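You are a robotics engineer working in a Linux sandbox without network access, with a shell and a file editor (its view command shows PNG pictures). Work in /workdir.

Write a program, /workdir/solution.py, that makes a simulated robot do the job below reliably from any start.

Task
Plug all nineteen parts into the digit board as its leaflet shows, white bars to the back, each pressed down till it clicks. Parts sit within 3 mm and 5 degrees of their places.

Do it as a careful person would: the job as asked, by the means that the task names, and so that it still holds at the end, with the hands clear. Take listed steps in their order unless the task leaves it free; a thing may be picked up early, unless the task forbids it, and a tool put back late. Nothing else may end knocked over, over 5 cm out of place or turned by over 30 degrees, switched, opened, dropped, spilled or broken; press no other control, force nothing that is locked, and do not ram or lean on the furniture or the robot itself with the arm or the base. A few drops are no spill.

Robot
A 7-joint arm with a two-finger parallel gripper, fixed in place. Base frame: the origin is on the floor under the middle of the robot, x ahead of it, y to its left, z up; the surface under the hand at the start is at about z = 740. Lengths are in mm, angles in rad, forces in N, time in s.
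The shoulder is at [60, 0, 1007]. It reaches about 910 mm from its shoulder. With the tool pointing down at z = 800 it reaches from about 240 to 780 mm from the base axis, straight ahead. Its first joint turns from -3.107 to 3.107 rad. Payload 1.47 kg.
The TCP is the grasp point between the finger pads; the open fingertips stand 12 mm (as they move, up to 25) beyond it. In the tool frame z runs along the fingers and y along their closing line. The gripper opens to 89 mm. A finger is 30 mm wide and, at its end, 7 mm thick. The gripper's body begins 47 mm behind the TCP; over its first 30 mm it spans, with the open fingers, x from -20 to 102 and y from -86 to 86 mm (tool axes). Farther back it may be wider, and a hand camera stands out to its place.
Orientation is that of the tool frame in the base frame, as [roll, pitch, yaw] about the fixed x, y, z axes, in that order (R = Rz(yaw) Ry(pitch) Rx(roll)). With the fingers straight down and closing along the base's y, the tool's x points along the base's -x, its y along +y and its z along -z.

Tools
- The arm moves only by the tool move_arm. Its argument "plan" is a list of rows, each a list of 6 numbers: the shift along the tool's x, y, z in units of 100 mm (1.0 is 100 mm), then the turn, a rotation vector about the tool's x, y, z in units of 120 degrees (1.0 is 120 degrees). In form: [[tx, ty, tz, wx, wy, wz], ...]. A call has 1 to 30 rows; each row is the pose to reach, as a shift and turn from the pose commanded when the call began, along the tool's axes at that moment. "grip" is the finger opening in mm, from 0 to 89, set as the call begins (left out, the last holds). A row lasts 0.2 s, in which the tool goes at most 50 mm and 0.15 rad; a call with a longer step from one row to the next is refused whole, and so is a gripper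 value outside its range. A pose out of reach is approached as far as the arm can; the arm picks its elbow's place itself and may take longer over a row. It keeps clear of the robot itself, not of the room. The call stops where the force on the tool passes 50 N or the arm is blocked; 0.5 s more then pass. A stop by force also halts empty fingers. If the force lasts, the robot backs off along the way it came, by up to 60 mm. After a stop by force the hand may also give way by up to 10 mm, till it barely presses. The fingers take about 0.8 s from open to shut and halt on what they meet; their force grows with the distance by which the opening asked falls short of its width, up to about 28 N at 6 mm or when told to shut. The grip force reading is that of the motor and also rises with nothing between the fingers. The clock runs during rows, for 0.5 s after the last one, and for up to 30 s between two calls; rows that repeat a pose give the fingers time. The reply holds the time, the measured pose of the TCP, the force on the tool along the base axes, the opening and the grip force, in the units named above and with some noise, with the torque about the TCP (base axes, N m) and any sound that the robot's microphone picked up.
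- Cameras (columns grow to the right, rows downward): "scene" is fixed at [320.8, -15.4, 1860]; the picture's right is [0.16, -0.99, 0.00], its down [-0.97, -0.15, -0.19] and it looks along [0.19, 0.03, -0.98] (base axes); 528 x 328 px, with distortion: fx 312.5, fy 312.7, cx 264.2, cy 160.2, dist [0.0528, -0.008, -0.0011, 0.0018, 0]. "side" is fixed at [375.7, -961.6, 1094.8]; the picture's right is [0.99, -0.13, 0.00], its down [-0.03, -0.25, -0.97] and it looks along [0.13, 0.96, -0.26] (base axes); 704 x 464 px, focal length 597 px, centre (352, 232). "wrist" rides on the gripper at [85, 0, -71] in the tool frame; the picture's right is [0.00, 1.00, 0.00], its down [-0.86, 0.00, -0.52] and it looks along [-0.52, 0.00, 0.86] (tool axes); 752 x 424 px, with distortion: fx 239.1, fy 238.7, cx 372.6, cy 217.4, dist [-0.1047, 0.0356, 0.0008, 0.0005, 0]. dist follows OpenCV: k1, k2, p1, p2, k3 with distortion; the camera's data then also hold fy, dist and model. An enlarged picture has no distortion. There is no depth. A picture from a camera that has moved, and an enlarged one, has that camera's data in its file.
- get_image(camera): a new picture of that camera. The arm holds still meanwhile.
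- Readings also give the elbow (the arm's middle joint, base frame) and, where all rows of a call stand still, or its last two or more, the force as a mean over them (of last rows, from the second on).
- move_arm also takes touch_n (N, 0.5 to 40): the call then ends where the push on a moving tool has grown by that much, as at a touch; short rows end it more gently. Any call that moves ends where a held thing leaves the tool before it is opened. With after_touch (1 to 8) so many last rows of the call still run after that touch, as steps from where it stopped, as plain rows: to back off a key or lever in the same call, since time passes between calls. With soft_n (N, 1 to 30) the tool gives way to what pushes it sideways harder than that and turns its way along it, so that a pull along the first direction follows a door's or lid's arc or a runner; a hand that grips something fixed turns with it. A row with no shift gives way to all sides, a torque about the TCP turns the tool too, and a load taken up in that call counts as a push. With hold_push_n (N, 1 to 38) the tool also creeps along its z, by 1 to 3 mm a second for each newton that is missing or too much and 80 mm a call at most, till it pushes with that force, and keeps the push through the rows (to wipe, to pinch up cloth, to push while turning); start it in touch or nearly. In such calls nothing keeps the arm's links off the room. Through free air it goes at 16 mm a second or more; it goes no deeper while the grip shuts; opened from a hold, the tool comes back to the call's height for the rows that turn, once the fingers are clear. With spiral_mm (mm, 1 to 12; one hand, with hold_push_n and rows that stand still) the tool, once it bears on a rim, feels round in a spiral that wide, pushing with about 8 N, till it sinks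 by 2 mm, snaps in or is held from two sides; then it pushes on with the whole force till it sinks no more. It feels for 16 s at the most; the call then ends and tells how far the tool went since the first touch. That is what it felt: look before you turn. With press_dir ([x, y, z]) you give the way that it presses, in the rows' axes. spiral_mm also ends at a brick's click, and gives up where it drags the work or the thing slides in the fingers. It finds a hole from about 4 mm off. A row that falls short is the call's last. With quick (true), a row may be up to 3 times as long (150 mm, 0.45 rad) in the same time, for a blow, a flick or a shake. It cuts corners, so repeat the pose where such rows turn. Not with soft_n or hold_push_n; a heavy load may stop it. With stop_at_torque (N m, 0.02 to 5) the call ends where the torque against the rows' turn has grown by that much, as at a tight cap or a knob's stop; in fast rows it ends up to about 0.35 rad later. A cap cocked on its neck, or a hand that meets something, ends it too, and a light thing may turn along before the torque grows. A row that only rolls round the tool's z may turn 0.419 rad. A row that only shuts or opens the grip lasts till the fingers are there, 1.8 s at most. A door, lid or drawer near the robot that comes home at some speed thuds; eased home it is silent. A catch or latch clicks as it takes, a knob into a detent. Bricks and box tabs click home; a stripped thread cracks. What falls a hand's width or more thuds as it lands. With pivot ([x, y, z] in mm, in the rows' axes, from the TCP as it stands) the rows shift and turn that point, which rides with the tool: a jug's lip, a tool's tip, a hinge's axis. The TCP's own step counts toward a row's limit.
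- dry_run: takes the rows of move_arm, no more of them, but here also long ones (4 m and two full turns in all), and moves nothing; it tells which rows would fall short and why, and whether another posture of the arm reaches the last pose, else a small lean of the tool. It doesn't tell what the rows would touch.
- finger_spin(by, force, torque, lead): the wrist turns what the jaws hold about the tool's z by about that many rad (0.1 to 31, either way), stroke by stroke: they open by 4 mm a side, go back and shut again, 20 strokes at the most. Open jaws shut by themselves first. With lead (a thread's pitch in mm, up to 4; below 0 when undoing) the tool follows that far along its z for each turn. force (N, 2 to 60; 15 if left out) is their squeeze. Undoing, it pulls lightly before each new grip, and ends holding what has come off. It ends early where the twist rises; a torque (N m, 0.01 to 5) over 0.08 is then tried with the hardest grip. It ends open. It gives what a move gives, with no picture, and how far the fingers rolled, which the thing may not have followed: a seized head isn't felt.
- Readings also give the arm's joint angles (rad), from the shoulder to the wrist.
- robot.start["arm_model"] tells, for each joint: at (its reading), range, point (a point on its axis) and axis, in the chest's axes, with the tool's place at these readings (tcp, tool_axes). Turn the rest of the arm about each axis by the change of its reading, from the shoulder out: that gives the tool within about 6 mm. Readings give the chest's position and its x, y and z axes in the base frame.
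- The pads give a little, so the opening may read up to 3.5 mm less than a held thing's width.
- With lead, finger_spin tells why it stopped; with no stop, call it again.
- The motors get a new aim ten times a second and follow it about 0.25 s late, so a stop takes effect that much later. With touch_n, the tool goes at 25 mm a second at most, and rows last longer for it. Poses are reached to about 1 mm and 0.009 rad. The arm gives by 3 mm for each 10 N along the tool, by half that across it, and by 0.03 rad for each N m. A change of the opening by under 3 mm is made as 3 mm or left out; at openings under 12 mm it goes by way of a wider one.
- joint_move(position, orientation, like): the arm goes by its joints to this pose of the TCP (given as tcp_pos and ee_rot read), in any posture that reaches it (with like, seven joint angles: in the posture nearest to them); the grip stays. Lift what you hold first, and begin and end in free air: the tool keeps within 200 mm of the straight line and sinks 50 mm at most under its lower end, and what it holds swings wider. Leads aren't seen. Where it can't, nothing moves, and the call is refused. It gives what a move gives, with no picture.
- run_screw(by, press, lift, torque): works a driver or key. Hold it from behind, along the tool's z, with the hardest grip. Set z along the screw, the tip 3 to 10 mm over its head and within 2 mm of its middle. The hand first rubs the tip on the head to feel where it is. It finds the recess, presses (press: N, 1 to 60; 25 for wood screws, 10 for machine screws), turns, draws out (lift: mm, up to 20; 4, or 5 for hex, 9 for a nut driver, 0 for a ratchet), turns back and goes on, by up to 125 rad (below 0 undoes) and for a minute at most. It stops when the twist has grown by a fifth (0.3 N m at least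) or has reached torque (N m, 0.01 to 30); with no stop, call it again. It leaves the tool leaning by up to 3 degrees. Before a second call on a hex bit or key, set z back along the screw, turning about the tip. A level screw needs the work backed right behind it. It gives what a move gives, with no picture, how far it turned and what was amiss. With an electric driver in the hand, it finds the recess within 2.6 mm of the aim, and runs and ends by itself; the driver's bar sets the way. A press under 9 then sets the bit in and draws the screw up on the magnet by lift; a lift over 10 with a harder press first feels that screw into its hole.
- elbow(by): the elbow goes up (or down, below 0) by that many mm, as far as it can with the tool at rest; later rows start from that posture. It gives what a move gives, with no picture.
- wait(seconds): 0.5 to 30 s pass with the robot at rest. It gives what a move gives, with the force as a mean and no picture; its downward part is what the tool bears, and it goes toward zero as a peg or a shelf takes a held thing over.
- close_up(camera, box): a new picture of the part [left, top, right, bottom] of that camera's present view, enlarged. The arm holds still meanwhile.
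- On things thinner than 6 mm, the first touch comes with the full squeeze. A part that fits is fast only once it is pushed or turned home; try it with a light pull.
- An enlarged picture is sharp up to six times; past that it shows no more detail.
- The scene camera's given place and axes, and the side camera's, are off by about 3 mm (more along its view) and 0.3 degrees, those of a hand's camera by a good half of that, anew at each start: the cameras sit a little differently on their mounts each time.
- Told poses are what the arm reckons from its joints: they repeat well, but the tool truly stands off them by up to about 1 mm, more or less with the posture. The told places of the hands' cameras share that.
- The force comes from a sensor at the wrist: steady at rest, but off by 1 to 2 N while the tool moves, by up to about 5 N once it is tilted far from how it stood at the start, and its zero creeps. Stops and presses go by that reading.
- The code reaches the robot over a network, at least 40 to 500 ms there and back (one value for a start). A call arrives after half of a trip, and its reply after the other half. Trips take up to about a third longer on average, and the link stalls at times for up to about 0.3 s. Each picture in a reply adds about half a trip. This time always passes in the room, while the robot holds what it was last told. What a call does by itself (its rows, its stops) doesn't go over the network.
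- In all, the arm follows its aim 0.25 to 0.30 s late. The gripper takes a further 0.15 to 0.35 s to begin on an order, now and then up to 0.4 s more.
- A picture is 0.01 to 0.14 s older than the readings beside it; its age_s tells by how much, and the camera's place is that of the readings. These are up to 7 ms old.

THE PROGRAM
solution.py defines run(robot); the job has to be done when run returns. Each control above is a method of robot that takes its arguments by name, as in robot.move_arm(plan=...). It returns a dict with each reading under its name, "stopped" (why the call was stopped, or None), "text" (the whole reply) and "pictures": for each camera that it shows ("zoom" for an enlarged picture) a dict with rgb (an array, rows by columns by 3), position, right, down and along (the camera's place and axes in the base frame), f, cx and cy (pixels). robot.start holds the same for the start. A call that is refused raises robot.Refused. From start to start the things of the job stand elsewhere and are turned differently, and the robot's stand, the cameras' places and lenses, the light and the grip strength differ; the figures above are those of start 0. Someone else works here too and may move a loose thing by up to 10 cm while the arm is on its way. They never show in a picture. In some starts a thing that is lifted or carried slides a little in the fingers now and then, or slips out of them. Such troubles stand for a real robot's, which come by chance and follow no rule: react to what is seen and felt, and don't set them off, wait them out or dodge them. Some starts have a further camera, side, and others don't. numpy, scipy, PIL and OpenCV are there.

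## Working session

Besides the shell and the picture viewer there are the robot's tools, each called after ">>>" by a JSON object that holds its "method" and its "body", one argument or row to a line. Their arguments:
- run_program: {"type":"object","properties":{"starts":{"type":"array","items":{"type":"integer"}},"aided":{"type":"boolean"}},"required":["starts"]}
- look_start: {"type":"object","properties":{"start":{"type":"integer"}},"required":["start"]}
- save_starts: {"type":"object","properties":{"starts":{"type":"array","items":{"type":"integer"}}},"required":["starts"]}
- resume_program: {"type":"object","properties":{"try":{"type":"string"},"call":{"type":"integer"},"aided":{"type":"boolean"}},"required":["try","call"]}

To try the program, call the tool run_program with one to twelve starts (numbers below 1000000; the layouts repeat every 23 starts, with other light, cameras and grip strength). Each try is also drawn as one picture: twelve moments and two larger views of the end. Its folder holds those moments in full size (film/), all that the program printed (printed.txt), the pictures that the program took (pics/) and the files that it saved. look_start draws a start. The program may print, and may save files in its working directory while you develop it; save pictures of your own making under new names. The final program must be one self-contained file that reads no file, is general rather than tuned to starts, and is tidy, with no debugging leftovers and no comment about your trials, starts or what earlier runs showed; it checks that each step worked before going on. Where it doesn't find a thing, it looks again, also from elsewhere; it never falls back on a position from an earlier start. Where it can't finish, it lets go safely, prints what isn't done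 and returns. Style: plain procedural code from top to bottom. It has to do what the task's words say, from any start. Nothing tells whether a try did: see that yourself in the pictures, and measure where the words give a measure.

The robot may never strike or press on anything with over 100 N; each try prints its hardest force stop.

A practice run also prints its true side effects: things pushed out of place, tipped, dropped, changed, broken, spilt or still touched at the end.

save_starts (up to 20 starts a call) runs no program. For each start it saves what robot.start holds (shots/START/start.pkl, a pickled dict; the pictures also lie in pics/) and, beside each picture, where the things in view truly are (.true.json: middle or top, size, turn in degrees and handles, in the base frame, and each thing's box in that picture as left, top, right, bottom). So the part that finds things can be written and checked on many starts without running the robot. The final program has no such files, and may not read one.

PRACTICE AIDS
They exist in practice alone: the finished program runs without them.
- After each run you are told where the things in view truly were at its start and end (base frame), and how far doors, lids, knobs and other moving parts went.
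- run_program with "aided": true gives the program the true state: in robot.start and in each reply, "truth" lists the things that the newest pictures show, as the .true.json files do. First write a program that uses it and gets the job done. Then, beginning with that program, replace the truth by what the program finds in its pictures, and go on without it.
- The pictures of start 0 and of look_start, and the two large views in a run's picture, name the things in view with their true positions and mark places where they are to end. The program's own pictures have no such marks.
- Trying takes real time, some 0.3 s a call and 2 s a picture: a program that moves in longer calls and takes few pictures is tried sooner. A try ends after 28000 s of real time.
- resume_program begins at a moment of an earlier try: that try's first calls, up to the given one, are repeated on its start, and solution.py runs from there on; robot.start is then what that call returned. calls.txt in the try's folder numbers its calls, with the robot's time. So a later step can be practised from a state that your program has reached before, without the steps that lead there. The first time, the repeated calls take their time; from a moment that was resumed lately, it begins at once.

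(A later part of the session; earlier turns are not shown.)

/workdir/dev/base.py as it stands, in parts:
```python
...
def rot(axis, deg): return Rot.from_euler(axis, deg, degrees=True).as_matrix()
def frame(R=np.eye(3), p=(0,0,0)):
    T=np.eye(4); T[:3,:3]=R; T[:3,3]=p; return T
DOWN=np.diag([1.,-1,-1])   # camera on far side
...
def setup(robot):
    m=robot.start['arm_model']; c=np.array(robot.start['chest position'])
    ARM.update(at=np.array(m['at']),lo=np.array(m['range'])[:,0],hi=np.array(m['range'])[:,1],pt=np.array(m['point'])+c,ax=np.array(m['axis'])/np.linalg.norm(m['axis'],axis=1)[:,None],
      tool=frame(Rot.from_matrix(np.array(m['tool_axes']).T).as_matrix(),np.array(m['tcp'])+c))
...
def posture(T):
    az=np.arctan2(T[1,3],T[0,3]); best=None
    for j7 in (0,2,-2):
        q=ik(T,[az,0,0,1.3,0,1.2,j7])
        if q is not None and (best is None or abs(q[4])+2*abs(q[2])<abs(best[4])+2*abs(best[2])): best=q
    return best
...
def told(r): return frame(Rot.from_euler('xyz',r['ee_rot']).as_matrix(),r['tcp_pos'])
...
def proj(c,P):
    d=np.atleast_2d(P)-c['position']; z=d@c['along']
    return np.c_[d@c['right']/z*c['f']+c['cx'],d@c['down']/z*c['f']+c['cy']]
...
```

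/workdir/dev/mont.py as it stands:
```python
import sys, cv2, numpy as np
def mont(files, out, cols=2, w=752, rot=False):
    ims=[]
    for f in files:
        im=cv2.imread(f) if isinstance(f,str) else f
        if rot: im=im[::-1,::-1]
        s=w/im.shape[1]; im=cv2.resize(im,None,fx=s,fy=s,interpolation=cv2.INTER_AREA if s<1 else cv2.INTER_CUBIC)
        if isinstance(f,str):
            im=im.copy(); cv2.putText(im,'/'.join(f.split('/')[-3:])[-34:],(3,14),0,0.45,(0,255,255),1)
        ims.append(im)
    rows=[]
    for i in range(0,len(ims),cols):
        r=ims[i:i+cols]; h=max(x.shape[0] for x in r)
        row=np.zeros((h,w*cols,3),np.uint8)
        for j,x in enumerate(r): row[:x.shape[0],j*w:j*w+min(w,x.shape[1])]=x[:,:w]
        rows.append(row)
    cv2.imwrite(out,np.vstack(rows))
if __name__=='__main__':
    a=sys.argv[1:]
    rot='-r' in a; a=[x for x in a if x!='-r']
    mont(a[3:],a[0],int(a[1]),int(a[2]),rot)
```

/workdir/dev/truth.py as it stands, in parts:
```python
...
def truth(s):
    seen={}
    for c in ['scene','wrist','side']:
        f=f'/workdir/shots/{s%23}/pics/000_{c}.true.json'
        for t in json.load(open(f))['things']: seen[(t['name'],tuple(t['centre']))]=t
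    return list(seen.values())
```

```bash
cd /workdir; cat > dev/a5.py <<'EOF'
import sys; sys.path.insert(0,'dev')
from base import *
from mont import mont
ims=[]
for s in range(23):
    st=pickle.load(open(f'shots/{s}/start.pkl','rb')); w=st['pictures']['wrist']; T=told(st)
    g=cv2.GaussianBlur(w['rgb'].max(2).astype(np.float32),(0,0),.5)
    o=[]
    for (u0,u1,sg) in ((235,300,1),(448,510,-1)):
        a=g[245:330,u0:u1]; th=(np.percentile(a,10)+np.percentile(a,80))/2
        m=(a<min(th,55)); n,L,stt,ce=cv2.connectedComponentsWithStats(m.astype(np.uint8)); k=1+np.argmax(stt[1:,4]); 
        ys,xs=np.nonzero(L==k); o+=[(xs.max() if sg>0 else xs.min())+u0, ys.min()+245]
    print(s,np.round(T[:3,:3].T@(w['position']-T[:3,3]),1),o,(o[0]+o[2])/2,(o[1]+o[3])/2)
EOF
python3 dev/a5.py
```

```text
0 [ 85.7  -1.7 -70.8] [np.int64(286), np.int64(257), np.int64(455), np.int64(257)] 370.5 257.0
1 [ 84.    1.6 -70.8] [np.int64(285), np.int64(245), np.int64(457), np.int64(245)] 371.0 245.0
2 [ 85.6  -1.3 -71. ] [np.int64(284), np.int64(256), np.int64(459), np.int64(255)] 371.5 255.5
3 [ 84.    1.7 -70.7] [np.int64(287), np.int64(259), np.int64(459), np.int64(245)] 373.0 252.0
4 [ 85.7   1.6 -70.6] [np.int64(289), np.int64(256), np.int64(462), np.int64(257)] 375.5 256.5
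5 [ 87.1  -0.2 -71. ] [np.int64(298), np.int64(256), np.int64(456), np.int64(257)] 377.0 256.5
6 [ 85.7   0.9 -70.9] [np.int64(288), np.int64(255), np.int64(459), np.int64(245)] 373.5 250.0
7 [ 86.7  -1.4 -70.7] [np.int64(281), np.int64(256), np.int64(458), np.int64(256)] 369.5 256.0
8 [ 85.8  -1.7 -70.5] [np.int64(288), np.int64(260), np.int64(448), np.int64(260)] 368.0 260.0
9 [ 84.    1.8 -71. ] [np.int64(299), np.int64(259), np.int64(448), np.int64(259)] 373.5 259.0
10 [ 86.8  -0.4 -70.9] [np.int64(286), np.int64(255), np.int64(459), np.int64(255)] 372.5 255.0
11 [ 83.5  -0.8 -70.9] [np.int64(282), np.int64(245), np.int64(448), np.int64(245)] 365.0 245.0
12 [ 86.9  -1.1 -70.8] [np.int64(284), np.int64(254), np.int64(458), np.int64(245)] 371.0 249.5
13 [ 85.3  -2.  -70.7] [np.int64(299), np.int64(256), np.int64(448), np.int64(257)] 373.5 256.5
14 [ 86.6  -0.5 -70.9] [np.int64(278), np.int64(245), np.int64(448), np.int64(257)] 363.0 251.0
15 [ 85.6  -1.5 -71. ] [np.int64(285), np.int64(257), np.int64(457), np.int64(254)] 371.0 255.5
16 [ 86.8  -1.3 -70.9] [np.int64(283), np.int64(256), np.int64(457), np.int64(253)] 370.0 254.5
17 [ 86.6  -0.3 -70.6] [np.int64(283), np.int64(252), np.int64(448), np.int64(259)] 365.5 255.5
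18 [ 83.4   1.7 -71. ] [np.int64(283), np.int64(255), np.int64(462), np.int64(256)] 372.5 255.5
19 [ 83.9  -1.5 -70.8] [np.int64(287), np.int64(256), np.int64(457), np.int64(255)] 372.0 255.5
20 [ 86.3   1.6 -70.6] [np.int64(280), np.int64(255), np.int64(459), np.int64(255)] 369.5 255.0
21 [ 84.8   1.7 -70.8] [np.int64(284), np.int64(259), np.int64(463), np.int64(260)] 373.5 259.5
22 [ 86.4   1.6 -70.8] [np.int64(280), np.int64(261), np.int64(459), np.int64(261)] 369.5 261.0
```

```bash
cd /workdir; cat > dev/e2.py <<'EOF'
def run(robot):
    setup(robot)
    k=0
    for x,tilt in ((420,5),(550,15),(690,25)):
        ys=(-400,-130,140,410)
        if k%2==1: ys=ys[::-1]
        if k==0 and robot.start['tcp_pos'][1]>0: ys=ys[::-1]; k+=1
        k+=1
        for y in ys:
            R=rot('y',-tilt)@DOWN
            T=frame(R,np.array([x,y,1070])-R@[85,0,-71]); q=posture(T)
            r=robot.joint_move(position=T[:3,3].tolist(),orientation=Rot.from_matrix(T[:3,:3]).as_euler('xyz').tolist(),like=q.tolist())
            robot.close_up(camera='wrist',box=[163,10,589,250])
EOF
cat dev/base.py dev/e2.py > solution.py
```

```text
(no output)
```

>>> {"method": "run_program", "body": {
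  "starts": [0,4,7,11,14,22]
}}

```text
start 0: the program ran to its end; ended at 40 s after 24 calls; force stops 0; side effects: none; picture: runs/008_start0/film.png
truly, at the start (base frame, mm): decoder block middle [803.0, 309.0, 760.0], turned -164.0 degrees; display block middle [652.0, -377.0, 760.0], turned -4.0 degrees; beige resistor block middle [439.0, 148.0, 748.0], turned -7.0 degrees; beige resistor block middle [392.0, -80.0, 747.0], turned 48.0 degrees; beige resistor block middle [443.0, -147.0, 747.0], turned -79.0 degrees; beige resistor block middle [735.0, -348.0, 747.0], turned -162.0 degrees; beige resistor block middle [723.0, -145.0, 751.0], turned 100.0 degrees; beige resistor block middle [549.0, -172.0, 761.0], turned -90.0 degrees; beige resistor block middle [369.0, -155.0, 747.0], turned 25.0 degrees; green button block middle [372.0, 37.0, 749.0], turned -165.0 degrees; blue resistor block middle [435.0, 5.0, 747.0], turned -120.0 degrees; green button block middle [720.0, 129.0, 749.0], turned 6.0 degrees; blue resistor block middle [720.0, 180.0, 747.0], turned -160.0 degrees; green button block middle [359.0, 164.0, 749.0], turned -152.0 degrees; blue resistor block middle [737.0, 63.0, 747.0], turned -132.0 degrees; green button block middle [816.0, -278.0, 749.0], turned -91.0 degrees
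truly, at the end (base frame, mm): decoder block middle [803.0, 309.0, 760.0], turned -164.0 degrees; display block middle [652.0, -377.0, 760.0], turned -4.0 degrees; beige resistor block middle [439.0, 148.0, 748.0], turned -7.0 degrees; beige resistor block middle [392.0, -80.0, 747.0], turned 48.0 degrees; beige resistor block middle [443.0, -147.0, 747.0], turned -79.0 degrees; beige resistor block middle [735.0, -348.0, 747.0], turned -162.0 degrees; beige resistor block middle [723.0, -145.0, 751.0], turned 100.0 degrees; beige resistor block middle [549.0, -172.0, 761.0], turned -90.0 degrees; beige resistor block middle [369.0, -155.0, 747.0], turned 25.0 degrees; green button block middle [372.0, 37.0, 749.0], turned -165.0 degrees; blue resistor block middle [435.0, 5.0, 747.0], turned -120.0 degrees; green button block middle [720.0, 129.0, 749.0], turned 6.0 degrees; blue resistor block middle [720.0, 180.0, 747.0], turned -160.0 degrees; green button block middle [359.0, 164.0, 749.0], turned -152.0 degrees; blue resistor block middle [737.0, 63.0, 747.0], turned -132.0 degrees; green button block middle [816.0, -278.0, 749.0], turned -91.0 degrees

start 4: the program ran to its end; ended at 30 s after 24 calls; force stops 0; side effects: none; picture: runs/008_start4/film.png
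truly, at the start (base frame, mm): decoder block middle [306.0, 470.0, 760.0], turned 68.0 degrees; display block middle [569.0, -154.0, 760.0], turned 58.0 degrees; beige resistor block middle [531.0, 393.0, 761.0], turned -89.0 degrees; beige resistor block middle [756.0, 2.0, 747.0], turned -62.0 degrees; beige resistor block middle [413.0, -18.0, 747.0], turned 53.0 degrees; beige resistor block middle [426.0, -101.0, 747.0], turned 132.0 degrees; beige resistor block middle [339.0, -54.0, 747.0], turned 83.0 degrees; beige resistor block middle [421.0, 170.0, 747.0], turned -152.0 degrees; beige resistor block middle [816.0, -28.0, 747.0], turned 111.0 degrees; green button block middle [520.0, 575.0, 749.0], turned -65.0 degrees; blue resistor block middle [307.0, 358.0, 747.0], turned -13.0 degrees; green button block middle [395.0, 259.0, 749.0], turned 117.0 degrees; blue resistor block middle [414.0, 329.0, 747.0], turned 140.0 degrees; green button block middle [729.0, 220.0, 749.0], turned 21.0 degrees; blue resistor block middle [390.0, 412.0, 747.0], turned -109.0 degrees; green button block middle [354.0, 56.0, 749.0], turned 81.0 degrees
truly, at the end (base frame, mm): decoder block middle [306.0, 470.0, 760.0], turned 68.0 degrees; display block middle [569.0, -154.0, 760.0], turned 58.0 degrees; beige resistor block middle [531.0, 393.0, 761.0], turned -89.0 degrees; beige resistor block middle [756.0, 2.0, 747.0], turned -62.0 degrees; beige resistor block middle [413.0, -18.0, 747.0], turned 53.0 degrees; beige resistor block middle [426.0, -101.0, 747.0], turned 132.0 degrees; beige resistor block middle [339.0, -54.0, 747.0], turned 83.0 degrees; beige resistor block middle [421.0, 170.0, 747.0], turned -152.0 degrees; beige resistor block middle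 [816.0, -28.0, 747.0], turned 111.0 degrees; green button block middle [520.0, 575.0, 749.0], turned -65.0 degrees; blue resistor block middle [307.0, 358.0, 747.0], turned -13.0 degrees; green button block middle [395.0, 259.0, 749.0], turned 117.0 degrees; blue resistor block middle [414.0, 329.0, 747.0], turned 140.0 degrees; green button block middle [729.0, 220.0, 749.0], turned 21.0 degrees; blue resistor block middle [390.0, 412.0, 747.0], turned -109.0 degrees; green button block middle [354.0, 56.0, 749.0], turned 81.0 degrees

start 7: the program ran to its end; ended at 28 s after 24 calls; force stops 0; side effects: none; picture: runs/008_start7/film.png
truly, at the start (base frame, mm): decoder block middle [624.0, 265.0, 760.0], turned -11.0 degrees; display block middle [569.0, -490.0, 760.0], turned -42.0 degrees; beige resistor block middle [321.0, 25.0, 747.0], turned -87.0 degrees; beige resistor block middle [346.0, -355.0, 747.0], turned 108.0 degrees; beige resistor block middle [730.0, -100.0, 747.0], turned -134.0 degrees; beige resistor block middle [645.0, -502.0, 747.0], turned -9.0 degrees; beige resistor block middle [818.0, -379.0, 747.0], turned -9.0 degrees; beige resistor block middle [701.0, -459.0, 747.0], turned 36.0 degrees; beige resistor block middle [748.0, -305.0, 747.0], turned -26.0 degrees; green button block middle [730.0, 79.0, 749.0], turned 157.0 degrees; blue resistor block middle [629.0, 91.0, 757.0], turned 83.0 degrees; green button block middle [516.0, 276.0, 749.0], turned 163.0 degrees; blue resistor block middle [315.0, 195.0, 747.0], turned 151.0 degrees; green button block middle [684.0, 257.0, 749.0], turned -113.0 degrees; blue resistor block middle [358.0, 267.0, 747.0], turned -26.0 degrees; green button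 block middle [356.0, -53.0, 749.0], turned -92.0 degrees
truly, at the end (base frame, mm): decoder block middle [624.0, 265.0, 760.0], turned -11.0 degrees; display block middle [569.0, -490.0, 760.0], turned -42.0 degrees; beige resistor block middle [321.0, 25.0, 747.0], turned -87.0 degrees; beige resistor block middle [346.0, -355.0, 747.0], turned 108.0 degrees; beige resistor block middle [730.0, -100.0, 747.0], turned -134.0 degrees; beige resistor block middle [645.0, -502.0, 747.0], turned -9.0 degrees; beige resistor block middle [818.0, -379.0, 747.0], turned -9.0 degrees; beige resistor block middle [701.0, -459.0, 747.0], turned 36.0 degrees; beige resistor block middle [748.0, -305.0, 747.0], turned -26.0 degrees; green button block middle [730.0, 79.0, 749.0], turned 157.0 degrees; blue resistor block middle [629.0, 91.0, 757.0], turned 83.0 degrees; green button block middle [516.0, 276.0, 749.0], turned 163.0 degrees; blue resistor block middle [315.0, 195.0, 747.0], turned 151.0 degrees; green button block middle [684.0, 257.0, 749.0], turned -113.0 degrees; blue resistor block middle [358.0, 267.0, 747.0], turned -26.0 degrees; green button block middle [356.0, -53.0, 749.0], turned -92.0 degrees

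start 11: the program ran to its end; ended at 28 s after 24 calls; force stops 0; side effects: none; picture: runs/008_start11/film.png
truly, at the start (base frame, mm): decoder block middle [298.0, 208.0, 760.0], turned 140.0 degrees; display block middle [842.0, -324.0, 760.0], turned 156.0 degrees; beige resistor block middle [400.0, 107.0, 747.0], turned 73.0 degrees; beige resistor block middle [329.0, -68.0, 747.0], turned -65.0 degrees; beige resistor block middle [738.0, -151.0, 747.0], turned 125.0 degrees; beige resistor block middle [688.0, -346.0, 747.0], turned 145.0 degrees; beige resistor block middle [397.0, -143.0, 747.0], turned -127.0 degrees; beige resistor block middle [419.0, -23.0, 747.0], turned 47.0 degrees; beige resistor block middle [259.0, -194.0, 747.0], turned -143.0 degrees; green button block middle [328.0, 72.0, 749.0], turned 168.0 degrees; blue resistor block middle [459.0, 146.0, 752.0], turned -175.0 degrees; green button block middle [749.0, 340.0, 749.0], turned -14.0 degrees; blue resistor block middle [780.0, 270.0, 747.0], turned 129.0 degrees; green button block middle [567.0, 203.0, 749.0], turned 84.0 degrees; blue resistor block middle [600.0, 381.0, 747.0], turned 103.0 degrees; green button block middle [748.0, -223.0, 749.0], turned 177.0 degrees
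truly, at the end (base frame, mm): decoder block middle [298.0, 208.0, 760.0], turned 140.0 degrees; display block middle [842.0, -324.0, 760.0], turned 156.0 degrees; beige resistor block middle [400.0, 107.0, 747.0], turned 73.0 degrees; beige resistor block middle [329.0, -68.0, 747.0], turned -65.0 degrees; beige resistor block middle [738.0, -151.0, 747.0], turned 125.0 degrees; beige resistor block middle [688.0, -346.0, 747.0], turned 145.0 degrees; beige resistor block middle [397.0, -143.0, 747.0], turned -127.0 degrees; beige resistor block middle [419.0, -23.0, 747.0], turned 47.0 degrees; beige resistor block middle [259.0, -194.0, 747.0], turned -143.0 degrees; green button block middle [328.0, 72.0, 749.0], turned 168.0 degrees; blue resistor block middle [459.0, 146.0, 752.0], turned -175.0 degrees; green button block middle [749.0, 340.0, 749.0], turned -14.0 degrees; blue resistor block middle [780.0, 270.0, 747.0], turned 129.0 degrees; green button block middle [567.0, 203.0, 749.0], turned 84.0 degrees; blue resistor block middle [600.0, 381.0, 747.0], turned 103.0 degrees; green button block middle [748.0, -223.0, 749.0], turned 177.0 degrees

start 14: the program ran to its end; ended at 36 s after 24 calls; force stops 0; side effects: none; picture: runs/008_start14/film.png
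truly, at the start (base frame, mm): decoder block middle [849.0, 195.0, 760.0], turned -41.0 degrees; display block middle [378.0, -83.0, 760.0], turned -148.0 degrees; beige resistor block middle [490.0, 263.0, 747.0], turned 76.0 degrees; beige resistor block middle [405.0, -193.0, 747.0], turned -3.0 degrees; beige resistor block middle [428.0, -303.0, 747.0], turned 148.0 degrees; beige resistor block middle [442.0, -486.0, 747.0], turned -141.0 degrees; beige resistor block middle [281.0, -344.0, 747.0], turned -105.0 degrees; beige resistor block middle [480.0, -495.0, 747.0], turned -68.0 degrees; beige resistor block middle [728.0, 13.0, 747.0], turned -46.0 degrees; green button block middle [563.0, 273.0, 749.0], turned 58.0 degrees; blue resistor block middle [641.0, 275.0, 747.0], turned 120.0 degrees; green button block middle [451.0, -67.0, 749.0], turned 173.0 degrees; blue resistor block middle [448.0, 54.0, 749.0], turned -76.0 degrees; green button block middle [773.0, 172.0, 749.0], turned -12.0 degrees; blue resistor block middle [285.0, 44.0, 747.0], turned 136.0 degrees; green button block middle [733.0, -212.0, 751.0], turned 72.0 degrees
truly, at the end (base frame, mm): decoder block middle [849.0, 195.0, 760.0], turned -41.0 degrees; display block middle [378.0, -83.0, 760.0], turned -148.0 degrees; beige resistor block middle [490.0, 263.0, 747.0], turned 76.0 degrees; beige resistor block middle [405.0, -193.0, 747.0], turned -3.0 degrees; beige resistor block middle [428.0, -303.0, 747.0], turned 148.0 degrees; beige resistor block middle [442.0, -486.0, 747.0], turned -141.0 degrees; beige resistor block middle [281.0, -344.0, 747.0], turned -105.0 degrees; beige resistor block middle [480.0, -495.0, 747.0], turned -68.0 degrees; beige resistor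 block middle [728.0, 13.0, 747.0], turned -46.0 degrees; green button block middle [563.0, 273.0, 749.0], turned 58.0 degrees; blue resistor block middle [641.0, 275.0, 747.0], turned 120.0 degrees; green button block middle [451.0, -67.0, 749.0], turned 173.0 degrees; blue resistor block middle [448.0, 54.0, 749.0], turned -76.0 degrees; green button block middle [773.0, 172.0, 749.0], turned -12.0 degrees; blue resistor block middle [285.0, 44.0, 747.0], turned 136.0 degrees; green button block middle [733.0, -212.0, 751.0], turned 72.0 degrees

start 22: the program ran to its end; ended at 26 s after 24 calls; force stops 0; side effects: none; picture: runs/008_start22/film.png
truly, at the start (base frame, mm): decoder block middle [318.0, 185.0, 760.0], turned 25.0 degrees; display block middle [862.0, -351.0, 760.0], turned -97.0 degrees; beige resistor block middle [732.0, -74.0, 747.0], turned -161.0 degrees; beige resistor block middle [721.0, -262.0, 747.0], turned 84.0 degrees; beige resistor block middle [358.0, -253.0, 747.0], turned 19.0 degrees; beige resistor block middle [293.0, -186.0, 747.0], turned -18.0 degrees; beige resistor block middle [772.0, -387.0, 747.0], turned 163.0 degrees; beige resistor block middle [609.0, -475.0, 747.0], turned -23.0 degrees; beige resistor block middle [516.0, -490.0, 747.0], turned -174.0 degrees; green button block middle [759.0, 159.0, 749.0], turned -101.0 degrees; blue resistor block middle [568.0, 284.0, 747.0], turned 89.0 degrees; green button block middle [365.0, -160.0, 749.0], turned 11.0 degrees; blue resistor block middle [742.0, -10.0, 747.0], turned 145.0 degrees; green button block middle [429.0, 275.0, 749.0], turned -15.0 degrees; blue resistor block middle [310.0, 51.0, 747.0], turned -153.0 degrees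; green button block middle [750.0, -450.0, 749.0], turned -119.0 degrees
truly, at the end (base frame, mm): decoder block middle [318.0, 185.0, 760.0], turned 25.0 degrees; display block middle [862.0, -351.0, 760.0], turned -97.0 degrees; beige resistor block middle [732.0, -74.0, 747.0], turned -161.0 degrees; beige resistor block middle [721.0, -262.0, 747.0], turned 84.0 degrees; beige resistor block middle [358.0, -253.0, 747.0], turned 19.0 degrees; beige resistor block middle [293.0, -186.0, 747.0], turned -18.0 degrees; beige resistor block middle [772.0, -387.0, 747.0], turned 163.0 degrees; beige resistor block middle [609.0, -475.0, 747.0], turned -23.0 degrees; beige resistor block middle [516.0, -490.0, 747.0], turned -174.0 degrees; green button block middle [759.0, 159.0, 749.0], turned -101.0 degrees; blue resistor block middle [568.0, 284.0, 747.0], turned 89.0 degrees; green button block middle [365.0, -160.0, 749.0], turned 11.0 degrees; blue resistor block middle [742.0, -10.0, 747.0], turned 145.0 degrees; green button block middle [429.0, 275.0, 749.0], turned -15.0 degrees; blue resistor block middle [310.0, 51.0, 747.0], turned -153.0 degrees; green button block middle [750.0, -450.0, 749.0], turned -119.0 degrees
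```

```bash
cd /workdir; ls runs; python3 dev/mont.py pics/a.png 4 480 runs/*start22/pics/*zoom.png runs/*start14/pics/*zoom.png
```

```text
002_start1
004_start0
005_start0
006_start0
007_start0
008_start0
008_start11
008_start14
008_start22
008_start4
008_start7
```

View /workdir/pics/a.png

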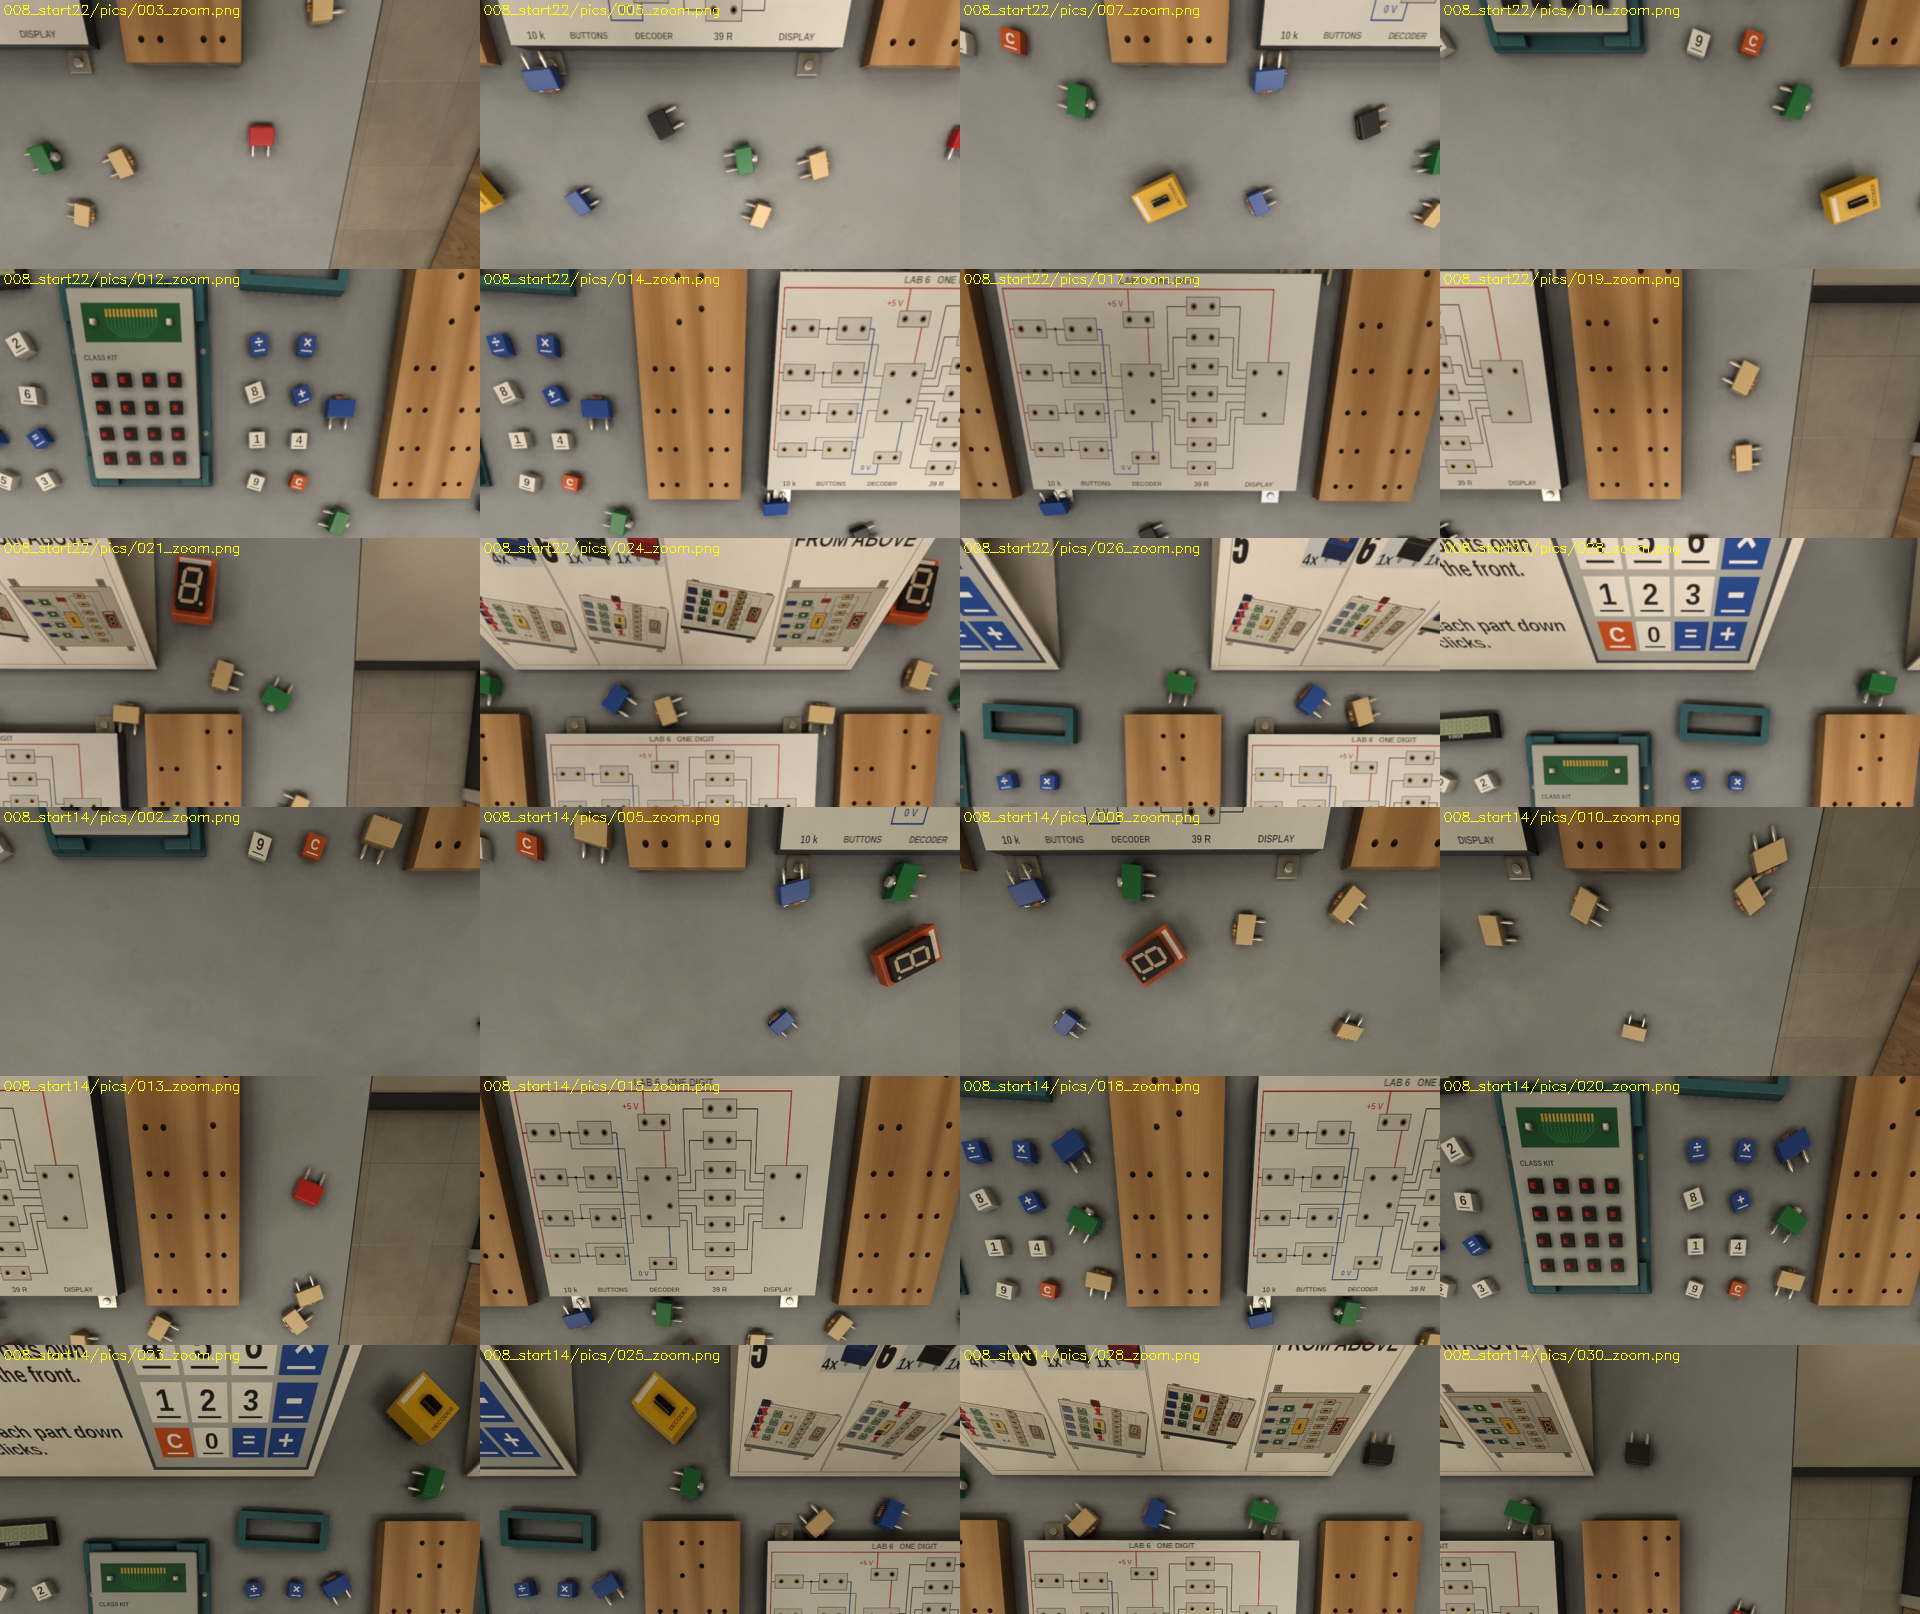

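```bash
cd /workdir; cat > dev/data.py <<'EOF'
import glob,json,cv2,numpy as np
from types import SimpleNamespace as NS
def load(f):
    c=json.load(open(f[:-4]+'.json')); c['rgb']=cv2.imread(f)[...,::-1].copy()
    for k in ('position','right','down','along'): c[k]=np.array(c[k])
    c['file']=f
    return c
def zooms(run): return [load(f) for f in sorted(glob.glob(f'/workdir/runs/{run}/pics/*zoom.png'),key=lambda f:int(f.split('/')[-1].split('_')[0]))]
EOF
cat > dev/a6.py <<'EOF'
import sys; sys.path.insert(0,'dev')
from base import *; from data import *; from truth import *
np.set_printoptions(suppress=True,precision=2,linewidth=150)
BY={0:8,4:208,7:-92,11:8,14:-92,22:-92}
for s,by in BY.items():
    V=zooms(f'008_start{s}')
    def col(P):
        o=[]
        for c in V:
            u,v=proj(c,np.array(P,float))[0]
            if 5<u<c['rgb'].shape[1]-5 and 5<v<c['rgb'].shape[0]-5: o.append(c['rgb'][int(v)-1:int(v)+2,int(u)-1:int(u)+2].mean((0,1)))
        return o
    f=lambda L:' '.join('%d,%d,%d'%tuple(x) for x in L)
    print('START',s)
    print(' paper',f(col([510,by-120,760])+col([670,by-145,760])))
    print(' table',f(col([250,by,740])+col([400,by+480,740])+col([750,by+330,740])+col([500,by-182,740])))
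    print(' wood',f(col([500,by-255,756])+col([640,by+220,756])))
    for n in ('beige','green','blue'):
        print(' ',n,f([c for t in truth(s) if t['name'].startswith(n) and t['tilt']==90 for c in col(np.array(t['centre'])+[0,0,7])[:1]]))
EOF
python3 dev/a6.py
```

```text
START 0
 paper 139,133,116 145,141,124 140,136,118 145,140,122 134,130,112 134,130,113 132,128,111 162,156,137
 table 108,107,97 106,106,95 101,101,90 94,93,81 82,81,69 41,39,34 57,55,49 149,146,128 56,55,48 48,46,41
 wood 87,58,30 115,81,43 115,82,48 104,74,43 117,87,50 108,79,45 136,104,64 128,97,59
  beige 147,123,81 148,123,81 120,100,64 114,94,56 137,116,79
  green 49,90,54 23,67,31 40,84,46 21,59,27
  blue 29,47,86 26,45,85 23,41,76
START 4
 paper 145,135,120 153,143,127 154,145,129 149,140,123 147,137,122 150,140,123 144,135,119 129,120,106
 table 101,96,88 106,102,93 105,101,92 108,105,96 92,87,79 58,55,49 56,52,47 59,55,50 64,61,55
 wood 107,70,37 100,66,35 109,75,45 114,77,44 123,88,52 134,99,61 139,102,64
  beige 135,107,68 150,121,79 149,119,76 154,126,85 131,104,66 132,106,67
  green 40,88,47 31,71,35 29,75,35 57,91,58
  blue 68,78,111 29,46,85 36,52,91
START 7
 paper 170,160,140 217,205,183 222,210,190 183,172,153 209,199,177 174,163,143 180,168,147 225,213,192
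 table 142,136,125 167,160,148 156,151,138 134,130,118 121,118,107 109,103,94 123,117,108 63,60,54 100,95,87 102,98,88 79,75,68
 wood 119,81,44 159,108,58 164,114,67 152,109,69 162,119,73 160,116,70 168,123,76 162,121,76 181,137,87
  beige 218,183,132 210,178,127 185,149,97 181,148,95 159,128,81 176,143,94 161,129,82
  green 37,98,46 53,108,61 39,99,48 66,125,73
  blue 27,44,83 76,94,140 76,92,138
START 11
 paper 185,163,137 201,178,150 186,165,140 209,185,159 174,154,128 184,163,138 184,163,138 165,146,123
 table 146,131,115 147,132,116 130,118,101 29,74,32 86,80,56 83,73,63 147,98,54 166,115,69 87,77,66 210,187,159
 wood 155,99,52 128,83,45 156,105,61 155,103,59 52,30,15 67,42,22 147,126,107 51,37,24
  beige 200,155,99 211,166,109 170,130,81 172,129,78 207,160,101 201,154,98 217,169,109
  green 86,121,76 30,74,32 37,88,40 36,90,40
  blue 63,78,119 31,44,76 47,66,110
START 14
 paper 175,167,145 152,141,120 177,167,143 185,175,153 165,155,132 172,163,141 189,179,156 157,148,126
 table 132,127,114 126,123,109 120,115,103 111,108,95 121,116,104 92,88,77 92,88,76 72,70,61 50,47,39 71,67,59 81,78,69
 wood 124,83,43 109,74,40 141,100,59 135,93,51 130,93,52 143,105,61 147,108,66 133,99,59 141,102,61
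  beige 145,117,72 179,149,99 175,144,93 168,137,87 184,154,103 162,132,82 150,121,76
  green 32,83,39 34,89,40 26,69,31
  blue 37,51,87 86,97,130
START 22
 paper 179,167,148 221,208,188 201,189,171 199,186,167 188,176,158 190,177,157 179,167,148 209,196,177
 table 150,143,131 169,161,150 163,156,145 142,136,125 131,127,115 118,113,102 129,123,112 64,60,54 102,98,90 92,87,80 89,81,72
 wood 128,87,49 161,109,61 149,103,60 167,120,76 179,131,82 141,100,58 157,114,70 175,130,83 192,143,93
  beige 160,129,86 169,137,88 205,169,117 211,176,126 158,126,80 193,158,104 217,180,124
  green 37,96,46 71,118,74 46,106,55 37,95,46
  blue 45,69,124 37,57,103 67,82,124
```

```bash
cd /workdir; cat > dev/e3.py <<'EOF'
def aim(c0,Rc,pc,P,half):
    d=Rc.T@(P-pc); x,y=d[0]/d[2],d[1]/d[2]; r=x*x+y*y; s=1-.1047*r+.0356*r*r
    u,v=x*s*239.1+372.6,y*s*238.7+217.4; hh=half*424/752
    u=np.clip(u,half,752-half); v=np.clip(v,hh,424-hh)
    return [int(u-half),int(v-hh),int(u+half),int(v+hh)]
def run(robot):
    setup(robot); w=robot.start['pictures']['wrist']
    M=np.linalg.inv(told(robot.start))@frame(np.c_[w['right'],w['down'],w['along']],w['position'])
    tr=robot.start['truth']; 
    if isinstance(tr,dict): tr=[t for v in tr.values() for t in (v['things'] if isinstance(v,dict) else v)]
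    seen={}
    for t in tr: seen[tuple(t['centre'])]=t
    L=list(seen.values())
    if abs(robot.start['tcp_pos'][0]-369.4)<.5:
        L+=[dict(name='red',centre=[745,-212,747],tilt=0,size=[30,0,0],foot_top_z=[740,750]),dict(name='black',centre=[540,-365,747],tilt=0,size=[30,0,0],foot_top_z=[740,750])]
    n=0
    for t in L:
        big=t['size'][0]>40
        odd=big or t['tilt']!=90 or t['foot_top_z'][1]-t['foot_top_z'][0]!=t['size'][1]
        if not odd:
            n+=1
            if n%4: continue
        P=np.array(t['centre'],float)
        for off,tilt in (((0,0,215),25),((-120,0,190),35),((60,70,200),10)):
            pc=P+off; pc[0]=min(pc[0],765); az=np.degrees(np.arctan2(P[1],P[0]-60))
            for tl in (tilt,40):
                R=rot('z',az)@rot('y',-tl)@DOWN; T=frame(R,pc-R@M[:3,3]); q=posture(T)
                if q is not None: break
            if q is None: continue
            try: robot.joint_move(position=T[:3,3].tolist(),orientation=Rot.from_matrix(T[:3,:3]).as_euler('xyz').tolist(),like=q.tolist())
            except robot.Refused as e: print('refused',e,q); continue
            C=T@M
            robot.close_up(camera='wrist',box=aim(w,C[:3,:3],C[:3,3],P,90))
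        with open('list.txt','a') as f: f.write(repr(t)+'\n')
EOF
cat dev/base.py dev/e3.py > solution.py
```

```text
(no output)
```

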